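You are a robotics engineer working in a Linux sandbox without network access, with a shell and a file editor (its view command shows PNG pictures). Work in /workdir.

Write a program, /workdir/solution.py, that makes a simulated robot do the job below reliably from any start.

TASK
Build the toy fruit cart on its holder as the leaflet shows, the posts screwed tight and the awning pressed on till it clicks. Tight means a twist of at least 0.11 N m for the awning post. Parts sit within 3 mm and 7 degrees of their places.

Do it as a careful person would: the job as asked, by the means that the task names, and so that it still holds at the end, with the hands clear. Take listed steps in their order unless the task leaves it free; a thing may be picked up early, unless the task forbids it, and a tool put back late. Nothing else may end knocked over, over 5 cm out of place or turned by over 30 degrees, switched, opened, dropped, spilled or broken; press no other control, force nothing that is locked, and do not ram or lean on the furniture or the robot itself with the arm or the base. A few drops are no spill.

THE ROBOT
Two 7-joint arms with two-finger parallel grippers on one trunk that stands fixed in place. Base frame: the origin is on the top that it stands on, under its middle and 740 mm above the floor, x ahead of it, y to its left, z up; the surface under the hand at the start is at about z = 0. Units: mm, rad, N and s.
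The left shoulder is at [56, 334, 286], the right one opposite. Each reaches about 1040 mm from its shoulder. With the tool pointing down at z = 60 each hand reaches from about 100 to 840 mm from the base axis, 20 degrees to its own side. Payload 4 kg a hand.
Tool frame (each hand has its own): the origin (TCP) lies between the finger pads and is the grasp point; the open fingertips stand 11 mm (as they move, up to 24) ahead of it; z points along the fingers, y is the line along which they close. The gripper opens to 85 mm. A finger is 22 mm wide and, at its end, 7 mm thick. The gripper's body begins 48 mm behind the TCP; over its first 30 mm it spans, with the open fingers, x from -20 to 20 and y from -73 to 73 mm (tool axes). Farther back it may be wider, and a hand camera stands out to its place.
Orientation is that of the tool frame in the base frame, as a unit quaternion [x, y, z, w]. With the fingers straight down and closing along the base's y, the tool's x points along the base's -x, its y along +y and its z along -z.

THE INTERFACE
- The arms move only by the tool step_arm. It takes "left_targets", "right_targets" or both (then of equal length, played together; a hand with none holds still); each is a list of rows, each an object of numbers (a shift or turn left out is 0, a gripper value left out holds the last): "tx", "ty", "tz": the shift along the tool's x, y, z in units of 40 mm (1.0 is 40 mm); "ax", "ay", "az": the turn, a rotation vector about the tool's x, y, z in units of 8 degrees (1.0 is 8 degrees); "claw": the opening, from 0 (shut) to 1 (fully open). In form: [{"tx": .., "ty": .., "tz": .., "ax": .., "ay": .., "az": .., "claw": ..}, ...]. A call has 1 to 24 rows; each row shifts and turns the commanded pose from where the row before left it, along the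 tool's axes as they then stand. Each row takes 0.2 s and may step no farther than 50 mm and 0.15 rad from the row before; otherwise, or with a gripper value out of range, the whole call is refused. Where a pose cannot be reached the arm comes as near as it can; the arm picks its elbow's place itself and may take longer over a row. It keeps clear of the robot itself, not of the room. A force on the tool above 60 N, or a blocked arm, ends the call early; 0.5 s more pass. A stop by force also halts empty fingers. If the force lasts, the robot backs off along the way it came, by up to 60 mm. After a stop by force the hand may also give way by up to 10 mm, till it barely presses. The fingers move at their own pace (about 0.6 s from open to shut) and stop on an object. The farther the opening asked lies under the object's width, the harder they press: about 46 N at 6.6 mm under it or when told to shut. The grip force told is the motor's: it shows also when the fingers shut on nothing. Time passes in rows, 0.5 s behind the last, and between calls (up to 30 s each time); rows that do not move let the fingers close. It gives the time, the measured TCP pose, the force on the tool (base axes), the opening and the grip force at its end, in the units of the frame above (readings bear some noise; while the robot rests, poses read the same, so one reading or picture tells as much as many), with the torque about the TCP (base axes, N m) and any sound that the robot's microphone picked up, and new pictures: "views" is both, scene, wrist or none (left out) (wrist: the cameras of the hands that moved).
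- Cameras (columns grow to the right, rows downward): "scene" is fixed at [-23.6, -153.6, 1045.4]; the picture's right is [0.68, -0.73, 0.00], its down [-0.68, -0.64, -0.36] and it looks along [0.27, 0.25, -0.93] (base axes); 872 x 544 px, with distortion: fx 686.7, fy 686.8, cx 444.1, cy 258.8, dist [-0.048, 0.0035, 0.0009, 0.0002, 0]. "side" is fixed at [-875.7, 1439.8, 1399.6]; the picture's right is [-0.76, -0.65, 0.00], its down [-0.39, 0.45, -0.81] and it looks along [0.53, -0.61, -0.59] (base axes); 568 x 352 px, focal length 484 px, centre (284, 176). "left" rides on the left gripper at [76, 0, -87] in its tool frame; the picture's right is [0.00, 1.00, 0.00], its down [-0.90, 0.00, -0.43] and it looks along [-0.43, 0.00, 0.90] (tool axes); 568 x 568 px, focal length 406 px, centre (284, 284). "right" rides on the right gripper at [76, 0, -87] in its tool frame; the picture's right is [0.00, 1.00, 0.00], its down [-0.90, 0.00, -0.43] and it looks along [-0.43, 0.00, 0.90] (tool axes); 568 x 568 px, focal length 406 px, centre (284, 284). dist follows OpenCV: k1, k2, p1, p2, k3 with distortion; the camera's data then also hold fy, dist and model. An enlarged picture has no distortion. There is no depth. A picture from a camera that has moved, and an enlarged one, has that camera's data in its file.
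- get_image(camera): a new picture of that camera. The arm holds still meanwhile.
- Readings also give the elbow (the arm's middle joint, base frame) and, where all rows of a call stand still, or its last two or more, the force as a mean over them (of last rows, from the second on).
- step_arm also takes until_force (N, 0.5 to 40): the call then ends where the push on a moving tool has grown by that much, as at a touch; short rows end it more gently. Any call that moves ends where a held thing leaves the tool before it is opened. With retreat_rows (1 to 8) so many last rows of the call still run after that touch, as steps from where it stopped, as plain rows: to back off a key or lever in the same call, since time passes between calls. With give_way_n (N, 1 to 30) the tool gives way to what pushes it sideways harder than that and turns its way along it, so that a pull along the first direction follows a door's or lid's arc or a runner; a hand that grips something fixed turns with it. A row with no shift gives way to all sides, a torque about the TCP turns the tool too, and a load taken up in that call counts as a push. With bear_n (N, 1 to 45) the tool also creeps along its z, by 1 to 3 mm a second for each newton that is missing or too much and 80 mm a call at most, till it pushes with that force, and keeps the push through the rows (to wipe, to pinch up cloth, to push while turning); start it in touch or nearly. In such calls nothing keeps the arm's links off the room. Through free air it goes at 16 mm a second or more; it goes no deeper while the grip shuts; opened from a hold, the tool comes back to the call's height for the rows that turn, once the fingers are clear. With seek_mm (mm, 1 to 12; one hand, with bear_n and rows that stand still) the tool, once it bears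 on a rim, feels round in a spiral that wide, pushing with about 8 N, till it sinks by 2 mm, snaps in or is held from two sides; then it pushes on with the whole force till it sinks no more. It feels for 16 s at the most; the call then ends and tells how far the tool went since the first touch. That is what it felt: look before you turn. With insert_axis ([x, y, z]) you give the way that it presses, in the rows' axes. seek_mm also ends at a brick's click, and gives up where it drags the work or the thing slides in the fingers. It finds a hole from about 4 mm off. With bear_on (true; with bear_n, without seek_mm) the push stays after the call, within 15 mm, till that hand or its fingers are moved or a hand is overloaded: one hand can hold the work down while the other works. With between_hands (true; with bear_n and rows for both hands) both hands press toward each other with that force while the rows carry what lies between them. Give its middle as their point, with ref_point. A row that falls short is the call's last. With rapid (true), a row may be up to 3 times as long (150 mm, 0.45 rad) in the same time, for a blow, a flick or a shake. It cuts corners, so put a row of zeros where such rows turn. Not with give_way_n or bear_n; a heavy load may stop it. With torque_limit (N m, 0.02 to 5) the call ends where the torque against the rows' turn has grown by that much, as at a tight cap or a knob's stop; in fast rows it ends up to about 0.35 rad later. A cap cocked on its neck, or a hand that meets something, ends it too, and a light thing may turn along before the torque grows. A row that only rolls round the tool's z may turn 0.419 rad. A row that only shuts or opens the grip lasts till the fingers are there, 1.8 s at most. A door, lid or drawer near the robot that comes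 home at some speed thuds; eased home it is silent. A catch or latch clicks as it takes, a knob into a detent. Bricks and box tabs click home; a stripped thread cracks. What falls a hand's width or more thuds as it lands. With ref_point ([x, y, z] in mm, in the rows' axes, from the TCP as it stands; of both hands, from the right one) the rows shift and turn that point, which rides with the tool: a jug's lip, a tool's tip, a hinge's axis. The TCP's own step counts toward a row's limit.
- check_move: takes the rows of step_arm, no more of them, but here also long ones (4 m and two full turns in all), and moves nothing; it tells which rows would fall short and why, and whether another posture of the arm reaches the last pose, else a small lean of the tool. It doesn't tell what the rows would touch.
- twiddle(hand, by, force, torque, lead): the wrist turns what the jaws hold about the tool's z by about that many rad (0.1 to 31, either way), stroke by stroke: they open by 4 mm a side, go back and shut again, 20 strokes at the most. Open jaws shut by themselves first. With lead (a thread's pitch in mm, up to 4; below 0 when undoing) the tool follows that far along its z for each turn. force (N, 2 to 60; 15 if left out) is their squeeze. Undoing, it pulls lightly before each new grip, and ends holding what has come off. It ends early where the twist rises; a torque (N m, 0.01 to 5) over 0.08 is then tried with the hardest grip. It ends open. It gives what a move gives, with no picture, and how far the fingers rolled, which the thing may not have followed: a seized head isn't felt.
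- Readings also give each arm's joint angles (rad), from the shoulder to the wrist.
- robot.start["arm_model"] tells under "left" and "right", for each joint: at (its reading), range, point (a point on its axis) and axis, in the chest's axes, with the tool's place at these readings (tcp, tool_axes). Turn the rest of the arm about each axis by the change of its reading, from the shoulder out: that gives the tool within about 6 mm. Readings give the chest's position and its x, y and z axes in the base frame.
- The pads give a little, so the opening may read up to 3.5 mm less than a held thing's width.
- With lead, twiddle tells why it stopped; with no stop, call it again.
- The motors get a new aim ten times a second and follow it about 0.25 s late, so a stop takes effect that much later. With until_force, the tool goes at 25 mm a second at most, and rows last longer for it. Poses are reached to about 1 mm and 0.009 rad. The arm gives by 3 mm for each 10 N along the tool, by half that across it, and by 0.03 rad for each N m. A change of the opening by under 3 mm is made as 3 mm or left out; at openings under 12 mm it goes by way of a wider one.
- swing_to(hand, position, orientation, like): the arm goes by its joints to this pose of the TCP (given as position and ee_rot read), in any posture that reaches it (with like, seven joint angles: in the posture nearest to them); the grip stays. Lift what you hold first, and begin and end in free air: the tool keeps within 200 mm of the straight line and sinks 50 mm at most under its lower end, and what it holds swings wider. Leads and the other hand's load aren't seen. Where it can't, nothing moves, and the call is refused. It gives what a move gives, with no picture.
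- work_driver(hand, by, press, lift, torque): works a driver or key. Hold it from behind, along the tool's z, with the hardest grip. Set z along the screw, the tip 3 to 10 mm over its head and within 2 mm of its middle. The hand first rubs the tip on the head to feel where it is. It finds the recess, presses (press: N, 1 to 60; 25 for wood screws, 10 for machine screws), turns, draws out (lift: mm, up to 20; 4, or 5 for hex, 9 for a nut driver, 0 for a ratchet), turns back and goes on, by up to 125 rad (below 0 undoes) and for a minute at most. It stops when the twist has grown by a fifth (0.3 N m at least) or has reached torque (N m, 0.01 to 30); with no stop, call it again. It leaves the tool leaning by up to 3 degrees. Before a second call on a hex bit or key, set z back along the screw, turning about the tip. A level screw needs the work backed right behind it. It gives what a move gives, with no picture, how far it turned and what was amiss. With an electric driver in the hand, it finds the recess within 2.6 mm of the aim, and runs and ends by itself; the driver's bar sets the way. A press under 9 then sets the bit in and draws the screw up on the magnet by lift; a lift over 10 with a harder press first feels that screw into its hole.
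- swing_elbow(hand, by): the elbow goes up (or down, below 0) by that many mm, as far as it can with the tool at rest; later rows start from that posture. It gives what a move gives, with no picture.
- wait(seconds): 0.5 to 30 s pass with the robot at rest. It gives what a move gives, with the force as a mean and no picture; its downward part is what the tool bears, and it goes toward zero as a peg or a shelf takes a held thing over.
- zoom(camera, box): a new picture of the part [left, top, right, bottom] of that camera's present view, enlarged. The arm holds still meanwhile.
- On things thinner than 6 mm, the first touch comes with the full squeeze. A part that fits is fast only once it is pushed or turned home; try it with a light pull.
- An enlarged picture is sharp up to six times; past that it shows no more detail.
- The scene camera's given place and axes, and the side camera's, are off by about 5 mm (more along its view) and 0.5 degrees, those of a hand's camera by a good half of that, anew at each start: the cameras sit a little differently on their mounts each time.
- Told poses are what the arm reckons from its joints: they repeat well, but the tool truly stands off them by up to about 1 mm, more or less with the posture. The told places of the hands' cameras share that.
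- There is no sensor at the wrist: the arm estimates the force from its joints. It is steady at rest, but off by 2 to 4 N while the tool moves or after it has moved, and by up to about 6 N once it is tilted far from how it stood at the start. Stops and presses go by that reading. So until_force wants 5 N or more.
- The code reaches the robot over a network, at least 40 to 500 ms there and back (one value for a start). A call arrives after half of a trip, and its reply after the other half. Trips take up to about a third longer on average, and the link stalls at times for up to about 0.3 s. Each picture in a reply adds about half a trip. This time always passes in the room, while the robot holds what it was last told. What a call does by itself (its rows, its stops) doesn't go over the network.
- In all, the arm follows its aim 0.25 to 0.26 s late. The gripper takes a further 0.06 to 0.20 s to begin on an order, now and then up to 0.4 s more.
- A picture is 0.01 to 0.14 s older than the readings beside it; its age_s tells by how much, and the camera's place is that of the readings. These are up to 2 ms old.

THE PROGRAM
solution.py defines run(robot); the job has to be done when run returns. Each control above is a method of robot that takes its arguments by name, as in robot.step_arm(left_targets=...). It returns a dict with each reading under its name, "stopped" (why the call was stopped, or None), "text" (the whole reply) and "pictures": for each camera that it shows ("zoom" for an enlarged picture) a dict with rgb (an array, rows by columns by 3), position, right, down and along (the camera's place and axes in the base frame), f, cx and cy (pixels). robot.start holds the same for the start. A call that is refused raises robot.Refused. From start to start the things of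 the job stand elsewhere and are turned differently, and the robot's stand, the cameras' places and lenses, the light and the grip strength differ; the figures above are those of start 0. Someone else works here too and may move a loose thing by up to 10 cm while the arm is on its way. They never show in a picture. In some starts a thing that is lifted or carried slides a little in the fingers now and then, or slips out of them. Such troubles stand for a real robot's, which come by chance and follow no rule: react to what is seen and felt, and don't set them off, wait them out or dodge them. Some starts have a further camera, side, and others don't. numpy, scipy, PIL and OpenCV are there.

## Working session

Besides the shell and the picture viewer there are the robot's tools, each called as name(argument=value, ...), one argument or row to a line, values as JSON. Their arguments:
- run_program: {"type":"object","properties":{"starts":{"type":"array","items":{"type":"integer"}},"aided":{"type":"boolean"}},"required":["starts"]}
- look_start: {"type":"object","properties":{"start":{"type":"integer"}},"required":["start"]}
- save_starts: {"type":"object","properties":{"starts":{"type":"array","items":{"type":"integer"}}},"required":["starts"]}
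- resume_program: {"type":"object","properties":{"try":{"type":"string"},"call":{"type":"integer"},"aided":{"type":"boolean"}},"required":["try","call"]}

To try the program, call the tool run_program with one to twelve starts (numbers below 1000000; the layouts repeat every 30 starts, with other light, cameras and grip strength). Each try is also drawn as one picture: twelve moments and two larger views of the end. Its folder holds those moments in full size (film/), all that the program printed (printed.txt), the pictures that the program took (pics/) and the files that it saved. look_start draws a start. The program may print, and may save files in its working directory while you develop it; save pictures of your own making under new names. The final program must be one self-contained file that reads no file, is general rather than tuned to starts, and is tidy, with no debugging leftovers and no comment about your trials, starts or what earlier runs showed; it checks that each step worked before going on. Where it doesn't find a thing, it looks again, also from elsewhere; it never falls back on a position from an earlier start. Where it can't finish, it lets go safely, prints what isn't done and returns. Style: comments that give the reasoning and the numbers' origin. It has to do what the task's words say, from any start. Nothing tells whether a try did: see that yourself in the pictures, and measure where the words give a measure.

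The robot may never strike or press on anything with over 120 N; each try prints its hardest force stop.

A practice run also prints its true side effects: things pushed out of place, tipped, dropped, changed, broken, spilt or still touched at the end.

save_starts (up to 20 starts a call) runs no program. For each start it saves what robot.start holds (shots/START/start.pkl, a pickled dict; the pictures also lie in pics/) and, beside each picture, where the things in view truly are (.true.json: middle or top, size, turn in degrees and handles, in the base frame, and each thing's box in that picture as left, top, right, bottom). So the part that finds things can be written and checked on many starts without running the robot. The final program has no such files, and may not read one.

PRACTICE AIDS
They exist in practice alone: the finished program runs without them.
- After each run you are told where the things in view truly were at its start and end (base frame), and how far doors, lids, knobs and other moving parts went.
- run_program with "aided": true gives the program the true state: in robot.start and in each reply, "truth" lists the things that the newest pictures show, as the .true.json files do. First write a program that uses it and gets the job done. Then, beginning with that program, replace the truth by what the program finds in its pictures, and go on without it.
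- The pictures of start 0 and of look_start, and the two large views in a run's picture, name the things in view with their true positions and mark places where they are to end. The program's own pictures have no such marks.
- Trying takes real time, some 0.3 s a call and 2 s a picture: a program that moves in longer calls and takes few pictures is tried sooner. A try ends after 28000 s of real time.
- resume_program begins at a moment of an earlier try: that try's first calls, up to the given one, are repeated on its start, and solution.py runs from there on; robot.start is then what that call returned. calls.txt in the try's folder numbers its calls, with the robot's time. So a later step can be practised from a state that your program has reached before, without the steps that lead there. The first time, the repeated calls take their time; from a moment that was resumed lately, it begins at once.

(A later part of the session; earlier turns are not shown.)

```bash
cd /workdir && cat src/c_vision.py
```

```text
# ---------------------------------------------------------------- pictures

# How each colour looks beside the table's brown: ln(red / green), ln(blue / green) and
# ln(brightness), then the spread of the two ratios and that of the brightness.
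COLOURS = {"table": (0.0, 0.0, -0.1, 0.045, 0.45), "tan": (0.01, -0.16, -0.07, 0.045, 0.4),
           "card": (0.11, -0.27, -0.1, 0.07, 0.45), "grey": (-0.2, 0.22, -0.15, 0.045, 0.3),
           "white": (-0.16, 0.14, 0.5, 0.045, 0.25), "cream": (-0.08, -0.03, 0.4, 0.045, 0.25),
           "black": (-0.08, 0.09, -1.3, 0.08, 0.35), "blue": (-0.5, 0.66, -0.1, 0.15, 0.55),
           "red": (0.9, 0.08, -0.35, 0.19, 0.55), "yellow": (0.03, -0.95, -0.05, 0.2, 0.55),
           "purple": (0.28, 0.8, -0.3, 0.14, 0.55), "green": (-0.8, -0.55, -0.4, 0.18, 0.55),
           "orange": (0.35, -0.5, 0.0, 0.09, 0.4)}
MIXED_PAINTS = {"steel": ("grey", "white", "cream"), "spokes": ("yellow", "red", "orange"),
                "crate": ("card", "tan"), "card": ("card", "tan"), "wood": ("table", "tan"),
                "print": ("white", "grey")}
# What else a paint may look like: with the light full on it, and in the shade.
GLARE = {"cream": ("white",)}
SHADE = {"cream": ("tan",), "tan": ("table",), "crate": ("table",), "white": ("grey",)}


@lru_cache(maxsize=None)
def colours_of(paint, glare=False, shade=False):
    """1 for each of COLOURS that the paint may show."""
    shown = MIXED_PAINTS.get(paint, (paint,)) + GLARE.get(paint, ()) * glare + SHADE.get(paint, ()) * shade
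    return np.array([colour in shown for colour in COLOURS], np.float32)


class View:
    """A picture with its pinhole camera. `masks` are (shape, pose) of what rides in front of it."""

    def __init__(self, picture, camera, masks=()):
        rgb = np.asarray(picture["rgb"])
        self.f, self.centre = picture["f"], np.array([picture["cx"], picture["cy"]])
        if "dist" in picture:
            cx, cy = self.centre - 0.5
            lens = np.array([[self.f, 0, cx], [0, picture.get("fy", self.f), cy], [0, 0, 1]])
            plain = np.array([[self.f, 0, cx], [0, self.f, cy], [0, 0, 1]])
            rgb = cv2.undistort(rgb, lens, np.asarray(picture["dist"], float), None, plain)
        self.rgb = cv2.GaussianBlur(rgb.astype(np.float32), (0, 0), 0.8)
        self.size = np.array(rgb.shape[1::-1])
        self.camera, self.masks, self.beside = camera, list(masks), {}
        self.table = self.table_colour()

    def table_colour(self):
        """The table is the one large brown thing, and serves as the white card."""
        pixels = self.rgb[::3, ::3].reshape(-1, 3) + 1
        red, blue = pixels[:, 0] / pixels[:, 1], pixels[:, 2] / pixels[:, 1]
        brown = (red > 1.08) & (red < 1.36) & (blue > 0.72) & (blue < 0.93)
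        return np.median(pixels[brown], 0) if brown.mean() > 0.03 else np.array([140.0, 117.0, 96.0])

    def shares(self, rgb):
        """How far each pixel belongs to each of COLOURS, along a new last axis."""
        relative = (rgb / self.table).astype(np.float32)
        red, green, blue = np.moveaxis(np.log(relative + 0.05), -1, 0)[..., None]
        light = np.log(relative.mean(-1, keepdims=True) + 0.01)
        a, b, level, spread, light_spread = np.array(list(COLOURS.values()), np.float32).T
        off = ((red - green - a) ** 2 + (blue - green - b) ** 2) / spread ** 2 + ((light - level) / light_spread) ** 2
        likely = (1 + off / 8) ** -6 * (0.1 / spread) ** 2
        return likely / (likely.sum(-1, keepdims=True) + 3e-4)

    @cached_property
    def grid(self):
        """Every third pixel's place; the searches work at this size."""
        return np.stack(np.meshgrid(*[np.arange(1.5, length, 3) for length in self.size]), -1)

    @cached_property
    def grid_shares(self):
        return self.shares(self.sample(self.rgb, self.grid))

    def free(self, things):
        """1 for the grid's pixels that neither the masks nor these (shape, pose) cover, else 0."""
        free = np.ones(self.grid.shape[:2], np.float32)
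        for shape, pose in self.masks + list(things):
            key = id(shape), pose.tobytes()
            if key not in self.beside:
                far, _ = cast_all([(shape, pose)], self.camera[:3, 3], self.rays(self.grid.reshape(-1, 2)), 1.5)
                self.beside[key] = np.isinf(far).reshape(free.shape)
            free *= self.beside[key]
        return free

    def project(self, points):
        local = carry(inv(self.camera), points)
        return self.centre + self.f * local[..., :2] / np.maximum(local[..., 2:], 1.0)

    def inside(self, pixels, border=0.0):
        return np.all((pixels > border) & (pixels < self.size - border), axis=-1)

    def rays(self, pixels):
        flat = (np.asarray(pixels, float) - self.centre) / self.f
        return unit(np.concatenate([flat, np.ones_like(flat[..., :1])], -1)) @ self.camera[:3, :3].T

    def on_level(self, pixels, z):
        rays, eye = self.rays(pixels), self.camera[:3, 3]
        return eye + rays * (z - eye[2]) / np.minimum(rays[..., 2:], -1e-3)

    def mm_per_pixel(self, points):
        return norm(points - self.camera[:3, 3], axis=-1) / self.f

    @staticmethod
    def sample(image, pixels):
        """Values at pixel places (the first pixel's middle is at 0.5, 0.5); 0 outside."""
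        at = np.clip(pixels - 0.5, -9, 9999).astype(np.float32)
        return cv2.remap(image, at[..., 0], at[..., 1], cv2.INTER_LINEAR)


def cast_all(things, eye, rays, swell=0.0):
    """Distance and paint of the first of some (shape, pose) that each ray meets."""
    far, paint = np.full(len(rays), np.inf), np.full(len(rays), "", "U8")
    for shape, pose in things:
        length, _, met = shape.cast(carry(inv(pose), eye), rays @ pose[:3, :3], swell)
        first = length < far
        far[first], paint[first] = length[first], met[first]
    return far, paint


# ---------------------------------------------------------------- measuring a thing by its edges

def visible_edges(shape, pose, view, others=()):
    """The model's edge points that the view should show.

    Two rays pass each point, a hair to either side. The edge shows where nothing lies before it
    and the rays meet different paints or different faces. Returns the points (in the shape's
    frame), the edges' normals in the picture, and the paints behind and ahead of each normal."""
    eye = carry(inv(pose), view.camera[:3, 3])
    points, along, face_a, face_b = np.split(shape.edges, 4, axis=1)
    sight = points - eye
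    front_a, front_b = (face_a * sight).sum(1) < 0, (face_b * sight).sum(1) < 0
    keep = (front_a != front_b) | ((face_a * face_b).sum(1) < 0.85)
    keep &= view.inside(view.project(carry(pose, points)), 6)
    slant = norm(np.cross(unit(sight), along), axis=1)
    keep &= slant > 0.2                                             # an edge seen end-on has no normal
    points, along, sight, slant = points[keep], along[keep], sight[keep], slant[keep]
    far, aside = norm(sight, axis=1), unit(np.cross(sight, along))
    rays = [unit(sight + side * 0.15 * aside) for side in (-1, 1)]
    (far_a, face_a, paint_a), (far_b, face_b, paint_b) = [shape.cast(eye, ray) for ray in rays]
    far_a, far_b = np.minimum(far_a, 1e4), np.minimum(far_b, 1e4)
    step = np.abs(((rays[0] * far_a[:, None] - rays[1] * far_b[:, None]) * face_a).sum(1))
    keep = (paint_a != paint_b) | ((paint_a != "") & (((face_a * face_b).sum(1) < 0.85) | (step > 1.0)))
    keep &= (np.maximum(far_a, far_b) > far - 0.5) & (np.abs(np.minimum(far_a, far_b) - far) < 3.2 / slant)
    points, aside, along, far, paint_a, paint_b = [v[keep] for v in (points, aside, along, far, paint_a, paint_b)]

    # Other things hide some of the points, and lend their paint to the background of others.
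    world, eye = carry(pose, points), view.camera[:3, 3]
    rays = unit(world - eye)
    hidden = cast_all(view.masks, eye, rays, 1.5)[0] < far
    if others:
        hidden |= cast_all(others, eye, rays, 0.6)[0] < far - 2.5
        behind = cast_all(others, eye, rays)[1]
        paint_a, paint_b = np.where(paint_a == "", behind, paint_a), np.where(paint_b == "", behind, paint_b)
    pixels = view.project(world)
    tangent = unit(view.project(carry(pose, points + 0.1 * along)) - pixels)
    normal = tangent[:, ::-1] * (1, -1)
    normal *= np.sign(((view.project(carry(pose, points + 0.1 * aside)) - pixels) * normal).sum(1))[:, None]
    return [v[~hidden] for v in (points, normal, paint_a, paint_b)]


class Edges:
    """A model's edges, each paired with the best edge across it in the picture, within `reach` mm.

    An edge in the picture is a peak of the colour's slope. It is the better the more the colours
    to its sides are the expected paints, and the nearer it lies."""

    def __init__(self, shape, pose, view, others, reach):
        self.view = view
        self.points, self.normal, paint_a, paint_b = visible_edges(shape, pose, view, others)
        self.outline = paint_a != paint_b
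        world = carry(pose, self.points)
        self.scale, self.found = view.mm_per_pixel(world), view.project(world)
        self.expected, self.weight = self.found, np.zeros(len(world))
        if not len(world):
            return
        reach = max(reach / np.median(self.scale), 2.0)
        steps = np.arange(-math.ceil(reach) - 2.5, math.ceil(reach) + 3, 0.5)
        rgb = view.sample(view.rgb, self.found[:, None] + steps[:, None] * self.normal[:, None])
        slope = norm(rgb[:, 5:-3] - rgb[:, 3:-5], axis=2)
        shares = view.shares(rgb)

        def like(paints, other):
            """How like these paints the colours are; where there is none, how unlike the other side's."""
            own, rest = [np.einsum("nlc,nc->nl", shares, np.array([colours_of(name, True, shade) for name in names]))
                         for names, shade in ((paints, True), (other, False))]
            return np.where(paints[:, None] == "", 1 - rest, own)

        behind, ahead = like(paint_a, paint_b)[:, :-8], like(paint_b, paint_a)[:, 8:]
        worth = (slope / (slope + 6) * (0.15 + 0.85 * behind) * (0.15 + 0.85 * ahead))[:, 1:-1]
        worth *= (slope[:, 1:-1] >= slope[:, :-2]) & (slope[:, 1:-1] > slope[:, 2:])
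        rows, best = np.arange(len(world)), (worth * np.exp(-0.5 * (steps[5:-5] / reach) ** 2)).argmax(1)
        before, peak, after = [slope[rows, best + k] for k in range(3)]
        fine = np.clip(0.25 * (after - before) / np.maximum(2 * peak - before - after, 1e-3), -0.25, 0.25)
        self.found = self.found + (steps[5 + best] + fine)[:, None] * self.normal
        self.worth = (worth * np.where(self.outline, 1.0, 0.5)[:, None]).astype(np.float32)
        self.weight = self.worth[rows, best]

    def votes(self, place, trials):
        """How well the picture supports each row of `trials`, where place(row) is the model's pose."""
        if not len(self.points):
            return 0.0
        slopes = [((self.view.project(carry(place(0.1 * step), self.points)) - self.expected) * self.normal).sum(1) / 0.1
                  for step in np.eye(6)]
        slack = max(1, round(2 / np.median(self.scale)))        # a millimetre, in the half pixels of `worth`
        worth = cv2.blur(cv2.dilate(self.worth, np.ones((1, 2 * slack + 1))), (2 * slack + 1, 1))
        worth[:, [0, -1]] = 0
        columns = np.clip(2 * trials @ slopes + worth.shape[1] / 2, 0, worth.shape[1] - 1).astype(int)
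        return worth[np.arange(len(worth)), columns].sum(1)

    def misses(self, pose):
        """By how many mm each edge of the model at this pose misses its partner."""
        return ((self.view.project(carry(pose, self.points)) - self.found) * self.normal).sum(1) * self.scale

    def borne_out(self, pose):
        """For each edge of the outline: does the picture show it?"""
        near = np.abs(self.misses(pose)) < np.maximum(0.7, 1.3 * self.scale)
        return (near & (self.weight > 0.2))[self.outline]

    def closeness(self, pose):
        return self.weight * np.exp(-(self.misses(pose) / np.maximum(0.4, 0.7 * self.scale)) ** 2)


def least_squares(residuals, weights, tolerance, sigma, start):
    """Gauss-Newton with a Cauchy loss of this tolerance and a prior of these sigmas about zero."""
    x = np.array(start, float)
    for _ in range(4):
        error = residuals(x)
        slopes = np.stack([(residuals(x + 0.01 * step) - error) / 0.01 for step in np.eye(len(x))], 1)
        weighted = slopes.T * weights / (1 + (error / tolerance) ** 2)
        information = weighted @ slopes + np.diag(np.asarray(sigma, float) ** -2)
        x -= np.linalg.solve(information, weighted @ error + x / np.square(sigma))
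    return x


def edge_weights(sets):
    """Neighbouring edges err alike, so that a view counts as 40 edges that are good to 0.6 pixels, or 0.25 mm."""
    return np.concatenate([edges.weight * 40 / max(edges.weight.sum(), 40) / np.maximum(0.25, 0.6 * edges.scale) ** 2
                           for edges in sets])


class Fit(NamedTuple):
    pose: np.ndarray
    count: int          # of the outline's points, that the pictures bear out
    share: float        # the same, as a share of those that should show
    score: float        # how closely all edges match: tells a thing from its near twin


def measure(shape, pose, views, others, sigma, reaches, axes=None):
    """Fits a pose to the views.

    `sigma` tells how far the pose may be off, as shifts and turns in `axes` (else the base's axes,
    at the thing's middle). `reaches` are the search widths of the rounds. Where the first is wide, an
    edge is easily taken for its neighbour; so the three loosest ways to move are first tried out in full."""
    axes = shift(*carry(pose, shape.middle)) if axes is None else axes
    relative, x = inv(axes) @ pose, np.zeros(6)

    def place(x):
        return axes @ twist(x) @ relative

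    for number, reach in enumerate(reaches):
        sets = [Edges(shape, place(x), view, others, reach) for view in views]
        if sum(edges.outline.sum() for edges in sets) < 15:
            return Fit(pose, 0, 0.0, 0.0)
        if number == 0 and reach > 4:
            loosest = np.argsort(np.multiply(sigma, np.repeat([1, math.radians(shape.radius / 2)], 3)))[3:]
            trials = np.zeros((21 ** 3, 6))
            trials[:, loosest] = list(product(np.linspace(-1.3, 1.3, 21), repeat=3))
            likely = np.exp(-0.05 * np.square(trials).sum(1))
            x = sigma * trials[np.argmax(likely * sum(edges.votes(place, sigma * trials) for edges in sets))]
        else:
            x = least_squares(lambda x: np.concatenate([edges.misses(place(x)) for edges in sets]),
                              edge_weights(sets), max(0.3, reach / 3), sigma, x)
    shown = np.concatenate([edges.borne_out(place(x)) for edges in sets])
    return Fit(place(x), shown.sum(), shown.mean(), np.concatenate([edges.closeness(place(x)) for edges in sets]).mean())


def calibrate(shape, pose, views, others):
    """Finds how a hand's camera truly sits, from views of one thing on the table from several sides and heights.

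    The mount's error turns with the hand while the thing stays, which tells the two apart.
    Corrects the views' cameras. Returns the correction, in the camera's axes, and the thing's pose."""
    told, x = [view.camera for view in views], np.zeros(12)

    def arrange(x):
        for view, camera in zip(views, told):
            view.camera = camera @ twist(x[:6])
        return pose @ twist(x[6:])

    def misses(x):
        place = arrange(x)
        return np.concatenate([edges.misses(place) for edges in sets])

    # At first each view finds the thing by itself, as they do not agree yet.
    places = [measure(shape, pose, [view], others, (14, 14, 10, 0.3, 0.3, 1), (22, 3, 1.5, 1)).pose for view in views]
    for reach in (3, 2, 1):
        sets = [Edges(shape, place, view, others, reach) for view, place in zip(views, places)]
        for tolerance in (reach, reach / 3):
            x = least_squares(misses, edge_weights(sets), tolerance, (3, 3, 5, 0.3, 0.3, 0.3, 20, 20, 0.1, 0.03, 0.03, 10), x)
        places = [arrange(x)] * len(views)
    return twist(x[:6]), arrange(x)


def lettering(view, pose):
    """How much fine white print shows on the holder's plate at -x, where it should say "< HANDLE"."""
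    plate = np.stack(np.meshgrid(np.arange(-95, -42, 0.5), np.arange(-19, 19, 0.5), [4.0]), -1)[:, :, 0]
    pale = view.sample(view.rgb, view.project(carry(pose, plate))).min(-1)
    return cv2.morphologyEx(pale, cv2.MORPH_TOPHAT, np.ones((9, 9))).mean()


# ---------------------------------------------------------------- searching the table

def resting(shape, attitude=turn()):
    """The pose in which a shape rests on the table, turned like this, its middle over the origin."""
    return shift(*-carry(attitude, shape.middle)[:2], -bottom(shape, attitude)) @ attitude


def probes(shape, pose):
    """Points just under the painted skin with their paints, and points on the table round its foot."""
    step = max(2.0, shape.radius / 25)
    line = np.arange(-shape.radius - 7 * step, shape.radius + 7 * step, step)
    grid = np.stack(np.meshgrid(line, line, [0.0]), -1).reshape(-1, 3)
    middle, pick = carry(pose, shape.middle), np.random.default_rng(0).permutation
    inner, paints, foot = [], [], []
    for way, count in (((0.6, 0, 1), 20), ((-0.6, 0, 1), 20), ((0, 0.6, 1), 20), ((0, -0.6, 1), 20), ((0, 0, 1), 50)):
        eye = middle + 1e4 * np.array(way)
        rays = unit(grid + middle - eye)
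        far, paint = cast_all([(shape, pose)], eye, rays)
        hit = pick(np.flatnonzero(~np.isin(paint, ("", "steel", "crate"))))
        points = eye + rays[hit] * (far[hit, None] + 1.5)
        inner.append(points[:count])
        paints.append(paint[hit[:count]])
        foot.append(points[points[:, 2] < 50])
    beside = cKDTree(grid[np.isfinite(far), :2]).query(grid[:, :2])[0] > 2.5 * step
    close = cKDTree(np.vstack(foot)[:, :2]).query(grid[:, :2])[0] < 5 * step
    return np.vstack(inner), np.concatenate(paints), pick(grid[beside & close])[:60]


class Search:
    """Rates places for a shape in one resting pose: its paints should show on it and not around it."""

    def __init__(self, shape, rest, views, frees):
        self.rest, self.views, self.frees = rest, views, frees
        self.inner, self.paints, self.outer = probes(shape, rest)
        corners = carry(rest, shape.corners)
        self.extremes = 0.75 * corners[(corners @ np.array([(1, 1, 0), (1, -1, 0), (-1, 1, 0), (-1, -1, 0)]).T).argmax(0)]
        names, counts = np.unique(self.paints, return_counts=True)
        self.main = names[counts.argmax()]
        self.maps = [{name: cv2.GaussianBlur(view.grid_shares @ colours_of(name) * free, (0, 0), 0.7) for name in names}
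                     for view, free in zip(views, frees)]

    @staticmethod
    def spread(points, places):
        """The points as they would lie for each row of x, y, yaw."""
        cos, sin = np.cos(np.radians(places[:, 2:])), np.sin(np.radians(places[:, 2:]))
        x, y, z = points.T
        return np.stack([places[:, :1] + cos * x - sin * y, places[:, 1:2] + sin * x + cos * y, z + 0 * cos], -1)

    def rate(self, places):
        """A rating up to 1 for each view and each place."""
        world, ratings = self.spread(np.vstack([self.inner, self.outer]), places), []
        for view, maps, free in zip(self.views, self.maps, self.frees):
            inner, outer = np.split(view.project(world) / 3, [len(self.inner)], axis=1)
            right = sum(view.sample(image, inner[:, self.paints == name]).sum(1) for name, image in maps.items())
            wrong = view.sample(free, inner).sum(1) - right
            ratings.append((right - 0.7 * wrong) / len(self.inner) - 0.7 * view.sample(maps[self.main], outer).mean(1))
        return np.array(ratings)

    def total(self, places):
        """A view in which something unknown stands before the thing must not outvote the others."""
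        return np.maximum(self.rate(places), 0).sum(0)

    def best(self, allowed, count, yaws, cell):
        """The best few poses with their ratings, among those whose every point allowed(points) lets through."""
        level = self.inner[:, 2].mean()
        seeds = np.vstack([view.on_level(view.grid[maps[self.main] > 0.5], level)
                           for view, maps in zip(self.views, self.maps)])
        cells = np.unique((seeds[allowed(seeds), :2] / cell).round(), axis=0)
        cells = np.unique(np.vstack([cells + step for step in ((0, 0), (1, 0), (-1, 0), (0, 1), (0, -1))]), axis=0)
        places = np.vstack([np.c_[cells * cell, np.full(len(cells), yaw)] for yaw in yaws])
        places = places[allowed(self.spread(self.extremes, places)).all(1)]
        if not len(places):
            return []
        total = np.concatenate([self.total(rows) for rows in np.array_split(places, 1 + len(places) // 2000)])
        moves, found = np.array(list(product(range(-2, 3), repeat=3))), []
        while len(found) < count and total.max() > 0.1:
            place = places[total.argmax()]
            total[norm(places[:, :2] - place[:2], axis=1) < 2.5 * cell] = 0
            for fine in (0.4, 0.15):
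                rows = place + moves * fine * (cell, cell, 15)
                place = rows[self.total(rows).argmax()]
            found.append((shift(*place[:2]) @ turn(z=place[2]) @ self.rest, self.rate(place[None])[:, 0]))
        return found


# ---------------------------------------------------------------- searching for what has fallen

def sphere(count):
    """So many evenly spread directions."""
    k = np.arange(count)
    z, around = 1 - (2 * k + 1) / count, k * math.pi * (3 - math.sqrt(5))
    return np.c_[np.sqrt(1 - z * z) * np.cos(around), np.sqrt(1 - z * z) * np.sin(around), z]


WAYS = sphere(150)


@lru_cache(maxsize=None)
def silhouettes(shape):
    """The shape from each of WAYS: 40 points on it, their paints, and 40 points just beside it; about its middle."""
    step, random = shape.radius / 26, np.random.default_rng(0)
    grid = step * np.array(list(product(range(-32, 33), range(-32, 33), [0])))
    points, paints = [], []
    for way in WAYS:
        eye = 1e4 * way
        rays = unit(Rotation.align_vectors([way], [(0, 0, 1)])[0].apply(grid) - eye)
        far, _, paint = shape.cast(eye + shape.middle, rays)
        hit = np.flatnonzero(np.isfinite(far))
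        gap, nearest = cKDTree(grid[hit]).query(grid)
        on = random.choice(hit[paint[hit] != "steel"], 40)
        beside = random.choice(np.flatnonzero((gap > 1.2 * step + 0.5) & (gap < 2.5 * step + 2)), 40)
        both = np.r_[on, beside]
        points.append(eye + rays[both] * far[hit[nearest[both]], None])
        paints.append(paint[on])
    return np.array(points, np.float32), np.array(paints)


class Tumbled:
    """Looks for a thing that lies any way up, on anything, in pictures from several sides."""

    def __init__(self, shape, views, others):
        self.shape, self.views, self.others = shape, views, others
        self.points, paints = silhouettes(shape)
        names, index = np.unique(paints, return_inverse=True)
        self.layers = np.c_[index.reshape(paints.shape), np.full(paints.shape, len(names))]
        colours = np.max([colours_of(name, True) for name in names], 0)
        self.maps, self.depths, self.evidence = [], [], []
        for view in views:
            # A known thing may hide this one, or may be what shows its colours: such pixels have no say.
            eye, rays, size = view.camera[:3, 3], view.rays(view.grid.reshape(-1, 2)), view.grid.shape[:2]
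            far, paint = cast_all(others + view.masks, eye, rays, 1.0)
            kinds, index = np.unique(paint, return_inverse=True)
            alike = np.array([colours @ colours_of(kind, True) > 0 for kind in kinds])[index].reshape(size)
            own = cv2.dilate(alike.astype(np.uint8), np.ones((3, 3))) == 0
            shares = cv2.morphologyEx(view.grid_shares, cv2.MORPH_CLOSE, np.ones((3, 3)))     # paints over lettering
            shown = np.minimum(shares @ colours, 1) * own
            on = [(np.minimum(shares @ colours_of(name, True), 1) + np.minimum(shares @ colours, 1))
                  * np.where(own, 1, 0.6) - 1 for name in names]
            self.maps.append(np.stack([cv2.GaussianBlur(np.float32(image), (0, 0), 0.7) for image in on + [-shown]], -1))
            self.depths.append(far.reshape(size))
            self.evidence.append(shown)

    def lookup(self, number, points):
        """The grid's row and column at which a view shows the points, and whether it can."""
        view = self.views[number]
        pixels = view.project(points)
        column, row = np.moveaxis(np.clip(pixels / 3, 0, np.array(view.grid.shape[1::-1]) - 1).astype(int), -1, 0)
        bare = norm(points - view.camera[:3, 3], axis=-1) < self.depths[number][row, column] + 4
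        return row, column, view.inside(pixels) & bare

    def lump(self, near):
        """The middle of the thickest lump of space within 160 mm of `near` that shows the thing's colours, or None."""
        line = np.arange(-160, 161, 4)
        cells = np.stack(np.meshgrid(near[0] + line, near[1] + line, np.arange(2, 190, 4)), -1).reshape(-1, 3)
        votes = 0
        for number, shown in enumerate(self.evidence):
            row, column, open_view = self.lookup(number, cells)
            votes += (2 * shown[row, column] - 1) * open_view
        lump = cells[votes > 1.3]
        if len(lump) < 10:
            return None
        tree, some = cKDTree(lump), lump[::1 + len(lump) // 500]
        middle = some[tree.query_ball_point(some, 20, return_length=True).argmax()]
        for _ in range(3):
            middle = lump[tree.query_ball_point(middle, 1.2 * self.shape.radius)].mean(0)
        return middle

    def rate(self, turns, places):
        """For each turn and place of the middle: its paints should show on it, and not beside it."""
        total = 0
        for number, view in enumerate(self.views):
            way = (np.einsum("nij,ni->nj", turns, view.camera[:3, 3] - places) @ WAYS.T).argmax(1)
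            row, column, open_view = self.lookup(number, self.points[way] @ turns.swapaxes(1, 2) + places[:, None])
            total += 2 * (self.maps[number][row, column, self.layers[way]] * open_view).mean(1)
        return total / len(self.views)

    def anyhow(self, middle):
        """Fits in any attitude. Many guesses climb side by side, by ever smaller random steps, and the worse ones
        drop out. The edges then decide between the last few and their mirror images."""
        shape, random = self.shape, np.random.default_rng(0)
        hull = shape.corners[ConvexHull(shape.corners).vertices] - shape.middle
        turns = Rotation.random(6000, random_state=0).as_matrix()
        places = np.tile(middle, (6000, 1))
        worth = self.rate(turns, places)
        for count, size in ((200, 1), (150, 0.8), (100, 0.65), (70, 0.5), (50, 0.4), (35, 0.3), (25, 0.2), (15, 0.15), (10, 0.1)):
            best = np.repeat(np.argsort(-worth)[:count], 50)
            steps = size * random.normal(size=(len(best), 6)) * (np.arange(len(best)) % 50 > 0)[:, None]
            turns = Rotation.from_rotvec(0.25 * steps[:, :3]).as_matrix() @ turns[best]
            places = places[best] + (2 + shape.radius / 10) * steps[:, 3:]
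            places[:, 2] = np.maximum(places[:, 2], -(turns[:, 2] @ hull.T).min(1))
            worth = self.rate(turns, places)
            best = 50 * np.arange(count) + worth.reshape(count, 50).argmax(1)
            turns, places, worth = turns[best], places[best], worth[best]
        poses = []
        for k in np.argsort(-worth):
            pose = shift(*places[k])
            pose[:3, :3] = turns[k]
            if len(poses) < 3 and all(distance(pose, other)[1] > 15 for other in poses):
                poses.append(pose)
        poses += [poses[0] @ flip for flip in (turn(x=180), turn(y=180), turn(z=180), turn(z=90))]
        return [measure(shape, pose @ shift(*-shape.middle), self.views, self.others, (4, 4, 4, 6, 6, 6), (4, 3, 2, 1))
                for pose in poses]

    def flat(self, middle, attitude):
        """Fits that rest on the table in this attitude: these are found even if half of the thing lies in the shade."""
        rest, spots = resting(self.shape, attitude), middle[:2] + list(product(range(-24, 25, 4), repeat=2))
        places = np.c_[spots, np.full(len(spots), carry(rest, self.shape.middle)[2])]
        options = []
        for yaw in range(0, 360, 12):
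            worth = self.rate(np.tile((turn(z=yaw) @ rest)[:3, :3], (len(places), 1, 1)), places)
            options.append((worth.max(), shift(*spots[worth.argmax()]) @ turn(z=yaw) @ rest))
        return [measure(self.shape, pose, self.views, self.others, (8, 8, 1, 2, 2, 10), (12, 3, 2, 1))
                for _, pose in sorted(options, key=lambda option: -option[0])[:3]]

    def fits(self, near, attitudes):
        middle = self.lump(near)
        if middle is None:
            return []
        return self.anyhow(middle) + [fit for attitude in attitudes for fit in self.flat(middle, attitude)]
```

```bash
cd /workdir && cat src/b_models.py src/d_arm.py
```

```text
# ---------------------------------------------------------------- the kit
# Sizes were fitted to close-up pictures of the parts; as the edges are bevelled, heights come out
# up to a millimetre short. Each part's frame has x along the cart (the handle end is at -x) and
# z up from its underside; a wheel set's is in the middle of its axle.

BOTH = (-1, 1)


def holder_shape():
    return Shape(Solid(block(99.6, 21.6, (0, 4)), "grey"), Solid(block(119.6, 10.6, (0, 4)), "grey"),
                 *[Solid(block((s * 11.2, s * 36.8), 19.8, (4, 15.6)), "grey") for s in BOTH],
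                 Solid(rod(3.1, 15.6, 25, -24), "steel"), Solid(rod(2.1, 15.6, 25, 24), "steel"),
                 *[Solid(rod(4.1, 4, 6.6, s * 111.1, 1), "steel") for s in BOTH], spacing=2.5)


def chassis_shape():
    def wall(ends):
        notches = [extruded([(x - wide, 20.5), (x + wide, 20.5), (x + 4.1, low), (x - 4.1, low)], 1, ends)
                   for x in (-50, 50) for wide, low in ((5.9, 17.4), (4.1, 10.5))]
        return Solid(block(84.9, ends, (4.3, 20.5)), "blue", notches)

    return Shape(Solid(block(93.1, 29, (0, 4.3), 4.1), "blue", [rod(4.6, 0, 4.3, -24), rod(3.6, 0, 4.3, 24)]),
                 wall((25.3, 28.8)), wall((-25.3, -28.8)),
                 Solid(rod(8, 4.3, 20.8, 80), "blue"), Solid(block((-84.5, -75.5), 4.5, (4.3, 20.8)), "blue"),
                 *[Solid(rod(3.9, 20.8, 40.6, s * 80, 1), "steel") for s in BOTH], spacing=2.5)


def wheel_shape():
    def across(profile, paint, sides=24):
        return Solid(carry(turn(x=90), turned(profile, sides=sides)), paint)

    tyre = [(22.9, 31), (24.9, 33), (24.9, 39.1), (22.9, 41.1)]
    return Shape(across([(6.2, -19.3), (6.2, 19.3)], "red"), across([(2.9, -31), (2.9, 31)], "steel"),
                 *[across([(r, s * h) for r, h in tyre], "red", 36) for s in BOTH],
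                 *[across([(20.2, s * 41.1), (20.2, s * 41.3)], "spokes", 36) for s in BOTH], spacing=2)


def handle_shape():
    return Shape(Solid(block(10.9, 10.9, (0, 14.8), 4), "yellow", [block(4.9, 4.9, (0, 14.8))]),
                 Solid(block((-51.1, -10.9), 5.45, (0, 11.3)), "yellow"),
                 Solid(block((-77, -51.1), 22, (0, 11.3), 8), "yellow", [block((-70, -58), 15, (0, 11.3))]),
                 spacing=1.5)


def deck_shape():
    pockets = [block((x - 20.8, x + 20.8), 22.8, (4.2, 9)) for x in (-44, 0, 44)]
    return Shape(Solid(block(92.9, 29, (0, 4.2), 4), "white", [rod(4.6, 0, 4.2, s * 80) for s in BOTH]),
                 Solid(block(67.9, 26, (4.2, 9)), "white", pockets), spacing=2.5)


def post_shape():
    return Shape(Solid(rod(10.8, 0, 16.6), "yellow"), Solid(rod(8, 16.6, 98.8), "yellow"),
                 Solid(rod(3.8, 98.8, 108.8, 0, 0.7), "yellow"), spacing=2)


def punnet_shape(fruit):
    return Shape(Solid(block(19.9, 22, (0, 7), 1), "crate"), Solid(block(20.4, 22.4, (7, 18), 1), "crate"),
                 *[Solid(ball(8.6, (a * 9.25, b * 10, 21.5)), fruit) for a in BOTH for b in BOTH], spacing=1.5)


def awning_shape():
    solids = [Solid(block(92.9, 11.9, (14.3, 20.8)), "red", [rod(4.5, 14.3, 20.8, s * 79.9) for s in BOTH]),
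              Solid(block(34.9, 9.9, (20.8, 34.4), 3), "red", [block(15.5, 2.9, (20.8, 34.4))])]
    cuts = np.linspace(-92.9, 92.9, 10)
    for s in BOTH:
        slope = [(s * 11.9, 20.8), (s * 45, 6.8), (s * 45, 3.8), (s * 11.9, 17.8)]
        for k in range(9):
            paint = "white" if k % 2 else "red"
            solids += [Solid(extruded(slope, 0, cuts[k:k + 2]), paint),
                       Solid(block(cuts[k:k + 2], (s * 42.5, s * 45), (0, 5.8)), paint)]
    return Shape(*solids, spacing=2.5)


def sign_shape():
    return Shape(Solid(carry(turn(x=90), block(28.8, (13.9, 41.1), 2.5, 5.2)), "cream"),
                 Solid(block(15, 2.5, (0, 13.9)), "cream"), spacing=1.5)


def wheel_rest_shape():
    cheeks = [Solid(block((x - 5.3, x + 5.3), 11, (4, 30)), "tan") for x in (-48, -22.5, 22.5, 48)]
    beds = [Solid(block((x - 7.5, x + 7.5), 11, (4, 19.5)), "tan") for x in (-35.2, 35.2)]
    return Shape(Solid(block(65, 27, (0, 4), 3), "tan"), *cheeks, *beds, spacing=3)


def sign_rest_shape():
    return Shape(Solid(block(30, 22, (0, 14), 3), "tan", [block(16, 3.2, (4, 14))]), spacing=2)


def leaflet_shape():
    """The printed board, and behind it the room that its prop takes up."""
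    return Shape(Solid(extruded([(-96, 0), (-94, 0), (38, 264), (36, 265)], 0, (-210, 210)), "print"),
                 Solid(extruded([(-92, 0), (97, 0), (38, 260)], 0, (-209, 209))), spacing=8)


def carton_shape():
    return Shape(Solid(block(120, 65, (0, 110)), "card"), spacing=8)


SHAPES = {"holder": holder_shape(), "chassis": chassis_shape(), "wheels": wheel_shape(), "handle": handle_shape(),
          "deck": deck_shape(), "post": post_shape(), "awning": awning_shape(), "sign": sign_shape(),
          "purple": punnet_shape("purple"), "orange": punnet_shape("orange"), "green": punnet_shape("green"),
          "wheel rest": wheel_rest_shape(), "sign rest": sign_rest_shape(),
          "leaflet": leaflet_shape(), "carton": carton_shape()}


# ---------------------------------------------------------------- the gripper

def tip_reach(opening):
    """How far the fingertips stand ahead of the TCP: they swing on links 57 mm long."""
    return math.sqrt(57 ** 2 - (opening / 2 - 6.5) ** 2) - 33


@lru_cache(maxsize=None)
def finger_shape(opening):
    """Both fingers in the tool frame: pad, the bone behind it, and the linkage."""
    tip, half, solids = tip_reach(opening), opening / 2, []
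    for s in BOTH:
        linkage = np.r_[block(16, (s * (half + 1), s * (half + 33)), (tip - 48, tip - 37)),
                        block(20, (s * 6, s * 72), (-88, -62))]
        solids += [Solid(block(11, (s * half, s * (half + 7)), (tip - 38, tip))),
                   Solid(block(8, (s * (half + 7), s * (half + 14)), (tip - 40, tip - 6))), Solid(linkage)]
    return Shape(*solids, spacing=3)


# Palm, wrist, the box on its back, the camera with its bracket, and the wrist's own camera housing.
HAND_BODY = Shape(Solid(np.r_[block(20, 24, (-48, -50)), block(20, 42, (-75, -98))]), Solid(rod(39, -330, -98)),
                  Solid(block((-57, -30), 17, (-122, -83))), Solid(block((63, 101), 15, (-118, -83))),
                  Solid(block((35, 70), 8, (-126, -103))), Solid(block((30, 83), 46, (-175, -133))), spacing=10)

# The robot's mast: its foot, the bracket on it, and the pole that leans back.
MAST = Shape(Solid(rod(50, 0, 75)), Solid(block((-115, 62), 28, (75, 112))),
             Solid(np.r_[turned([(22, 110)], (-3, 0, 0)), turned([(22, 760)], (-155, 0, 0))]), spacing=10)

# An arm's base with its shoulder; and the upper arm, which stands upright while that arm is parked.
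COLUMN = Shape(Solid(rod(48, 0, 190), "white"),
               Solid(turned([(48, 190), (72, 240), (72, 335), (58, 400)]), "white"), spacing=10)
PARKED_ARM = Shape(Solid(rod(70, 380, 760)), spacing=15)
# ---------------------------------------------------------------- an arm

class Trouble(Exception):
    """A step went otherwise than planned. It may be tried again."""


def camera_of(picture):
    camera = shift(*picture["position"])
    camera[:3, :3] = Rotation.from_matrix(np.c_[picture["right"], picture["down"], picture["along"]]).as_matrix()
    return camera


class Arm:
    """One arm with its hand and camera. It is always used elbow up, in the upright plane through its base."""

    def __init__(self, robot, name):
        self.robot, self.name, self.side = robot, name, 1 if name == "left" else -1
        model = robot.start["arm_model"][name]
        joints = np.array(model["point"])
        self.shoulder = np.r_[joints[0, :2], joints[1, 2]] + robot.start["chest position"]
        self.upper, self.fore = norm(joints[3] - joints[1]), norm(joints[5] - joints[3])
        self.hand = norm(model["tcp"] - joints[5])
        self.limits = np.array(model["range"])
        self.ready = over(320, self.side * 190, 380, self.side * 90)    # in free air: the leaflet is 265 mm tall
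        self.correction = np.eye(4)     # from the camera's told place to its true one
        self.held = None                # the thing in the fingers
        self.grip = None                # its pose in the tool frame
        self.held_width = 0.0
        self.read(robot.start)
        self.aim = self.pose            # where the motors' present orders take the tool, on average

    def read(self, reply):
        self.pose = shift(*reply[self.name + "_position"])
        self.pose[:3, :3] = Rotation.from_quat(reply[self.name + "_ee_rot"]).as_matrix()
        self.opening = float(reply[self.name + "_gripper_width"])
        self.force = np.array(reply[self.name + "_contact_force"])
        if self.held:
            self.held.pose = self.pose @ self.grip
        return reply

    def parts(self, pose, opening=None):
        """(shape, pose) of all that moves with the tool."""
        fingers = finger_shape(round(float(np.clip(self.opening if opening is None else opening, 0, 85))))
        return [(fingers, pose), (HAND_BODY, pose)] + ([(self.held.shape, pose @ self.grip)] if self.held else [])

    # -- reach

    def posture(self, pose):
        """The joint angles (rad) for a tool pose, or None where one is too near its limit."""
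        wrist = pose[:3, 3] - self.hand * pose[:3, 2] - self.shoulder
        bearing = math.atan2(wrist[1], wrist[0])
        cosine = (wrist @ wrist - self.upper ** 2 - self.fore ** 2) / (2 * self.upper * self.fore)
        if not -1 < cosine < math.cos(0.36):        # an arm that is all but straight is clumsy
            return None
        elbow = math.acos(cosine)
        shoulder = (math.atan2(norm(wrist[:2]), wrist[2])
                    - math.atan2(self.fore * math.sin(elbow), self.upper + self.fore * cosine))
        forearm = turn(z=math.degrees(bearing)) @ turn(y=math.degrees(shoulder + elbow))
        swivel, bend, roll = Rotation.from_matrix(forearm[:3, :3].T @ pose[:3, :3]).as_euler("ZYZ")
        angles = np.array([-self.side * bearing, shoulder, 0, elbow, self.side * swivel, bend,
                           self.side * roll % (2 * math.pi) - math.pi])
        margin = np.array([0.1, 0.1, 0, 0.06, 0.1, 0.08, 0.14])
        inside = np.all((angles > self.limits[:, 0] + margin) & (angles < self.limits[:, 1] - margin))
        return angles if inside and bend > 0.2 and abs(swivel) < 1.5 else None

    def reaches(self, *poses):
        return all(self.posture(pose) is not None for pose in poses)

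    def polar(self, pose):
        """The wrist's bearing, radius and height from the shoulder, and the tool's lean (2) and roll.

        Straight lines in these keep the wrist off the base and the last joint off its stop."""
        wrist = pose[:3, 3] - self.hand * pose[:3, 2] - self.shoulder
        bearing = math.degrees(math.atan2(wrist[1], wrist[0]))
        local = turn(z=-bearing) @ pose
        lean = unit(np.cross((0, 0, -1), local[:3, 2])) * angle_between((0, 0, -1), local[:3, 2])
        roll = heading(turn(*-lean) @ local @ inv(DOWN)) % 360
        return np.array([bearing, norm(wrist[:2]), wrist[2], lean[0], lean[1], roll])

    def from_polar(self, polar):
        bearing, radius, height, lean_x, lean_y, roll = polar
        return (shift(*self.shoulder) @ turn(z=bearing) @ shift(radius, 0, height) @ turn(lean_x, lean_y)
                @ turn(z=roll) @ DOWN @ shift(z=self.hand))

    def raised(self, pose, z):
        """The pose with its TCP at this height, drawn in where the arm is too short for that."""
        polar = self.polar(lifted(pose, z - pose[2, 3]))
        polar[1] = min(polar[1], math.sqrt(max((self.upper + self.fore - 17) ** 2 - polar[2] ** 2, 1)))
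        return self.from_polar(polar)

    def arc(self, start, goal):
        """Poses from start to goal, round the arm's base, each a row's length from the last."""
        a, b = self.polar(start), self.polar(goal)
        coarse = [self.from_polar(a + (b - a) * share) for share in np.linspace(0, 1, 9)]
        mm, degrees = 8 * np.max([distance(p, q) for p, q in zip(coarse, coarse[1:])], 0)
        count = math.ceil(max(mm / 36, degrees / 7.5, 1e-3))
        return [self.from_polar(a + (b - a) * (k + 1) / count) for k in range(count)]

    # -- moves

    def play(self, poses, opening=None, look=False, **options):
        """Moves through the poses, a row each."""
        rows = [dict(zip(("tx", "ty", "tz", "ax", "ay", "az"),
                         (untwist(inv(a) @ b) / (40, 40, 40, 8, 8, 8)).tolist()))
                for a, b in zip([self.aim] + poses, poses)]
        if opening is not None:
            rows[0]["claw"] = float(np.clip(opening / 85, 0, 1))
        if look:
            rows += [{"tx": 0.0}]       # lets the arm come to rest, as the picture is older than the readings
        while True:
            some, rows = rows[:24], rows[24:]
            reply = self.read(self.robot.step_arm(**{self.name + "_targets": some}, **options,
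                                                  views="wrist" if look and not rows else "none"))
            if reply["stopped"] or not rows:
                break
        # Rows are relative, so that errors would add up. But the joints stick, which scatters each
        # single reading by 0.3 mm: after a short move only a part of the miss is believed.
        missed = reply["stopped"] or distance(poses[-1], self.pose)[0] > 2.5
        trust = 1.0 if missed else 0.8 if distance(self.aim, poses[-1])[0] > 50 else 0.4
        self.aim = poses[-1] @ twist(trust * untwist(inv(poses[-1]) @ self.pose))
        return reply

    def line(self, goal, step=20.0, **options):
        """Moves straight to the goal, in rows of at most `step` mm."""
        mm, degrees = distance(self.aim, goal)
        count, way = math.ceil(max(mm / step, degrees / 4, 1e-3)), untwist(inv(self.aim) @ goal)
        return self.play([self.aim @ twist(way * (k + 1) / count) for k in range(count)], **options)

    def rise(self, by, step=20.0, **options):
        return self.line(lifted(self.aim, by), step, **options)

    def open_to(self, opening):
        return self.play([self.aim], opening)

    def order(self, control, **arguments):
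        """Uses one of the robot's own moves."""
        reply = self.read(control(hand=self.name, **arguments))
        self.aim = self.pose
        return reply

    def swing(self, goal):
        """Goes by the joints, which also brings the elbow back into the arm's plane."""
        self.order(self.robot.swing_to, position=goal[:3, 3].tolist(), like=self.posture(goal).tolist(),
                   orientation=Rotation.from_matrix(goal[:3, :3]).as_quat().tolist())

    def view(self, reply=None):
        """The hand's picture from this reply, or else a new one."""
        if not reply or self.name not in (reply.get("pictures") or {}):
            reply = self.robot.get_image(camera=self.name)
        picture = reply["pictures"][self.name]
        return View(picture, camera_of(picture) @ self.correction, self.parts(self.pose)[:1])
```

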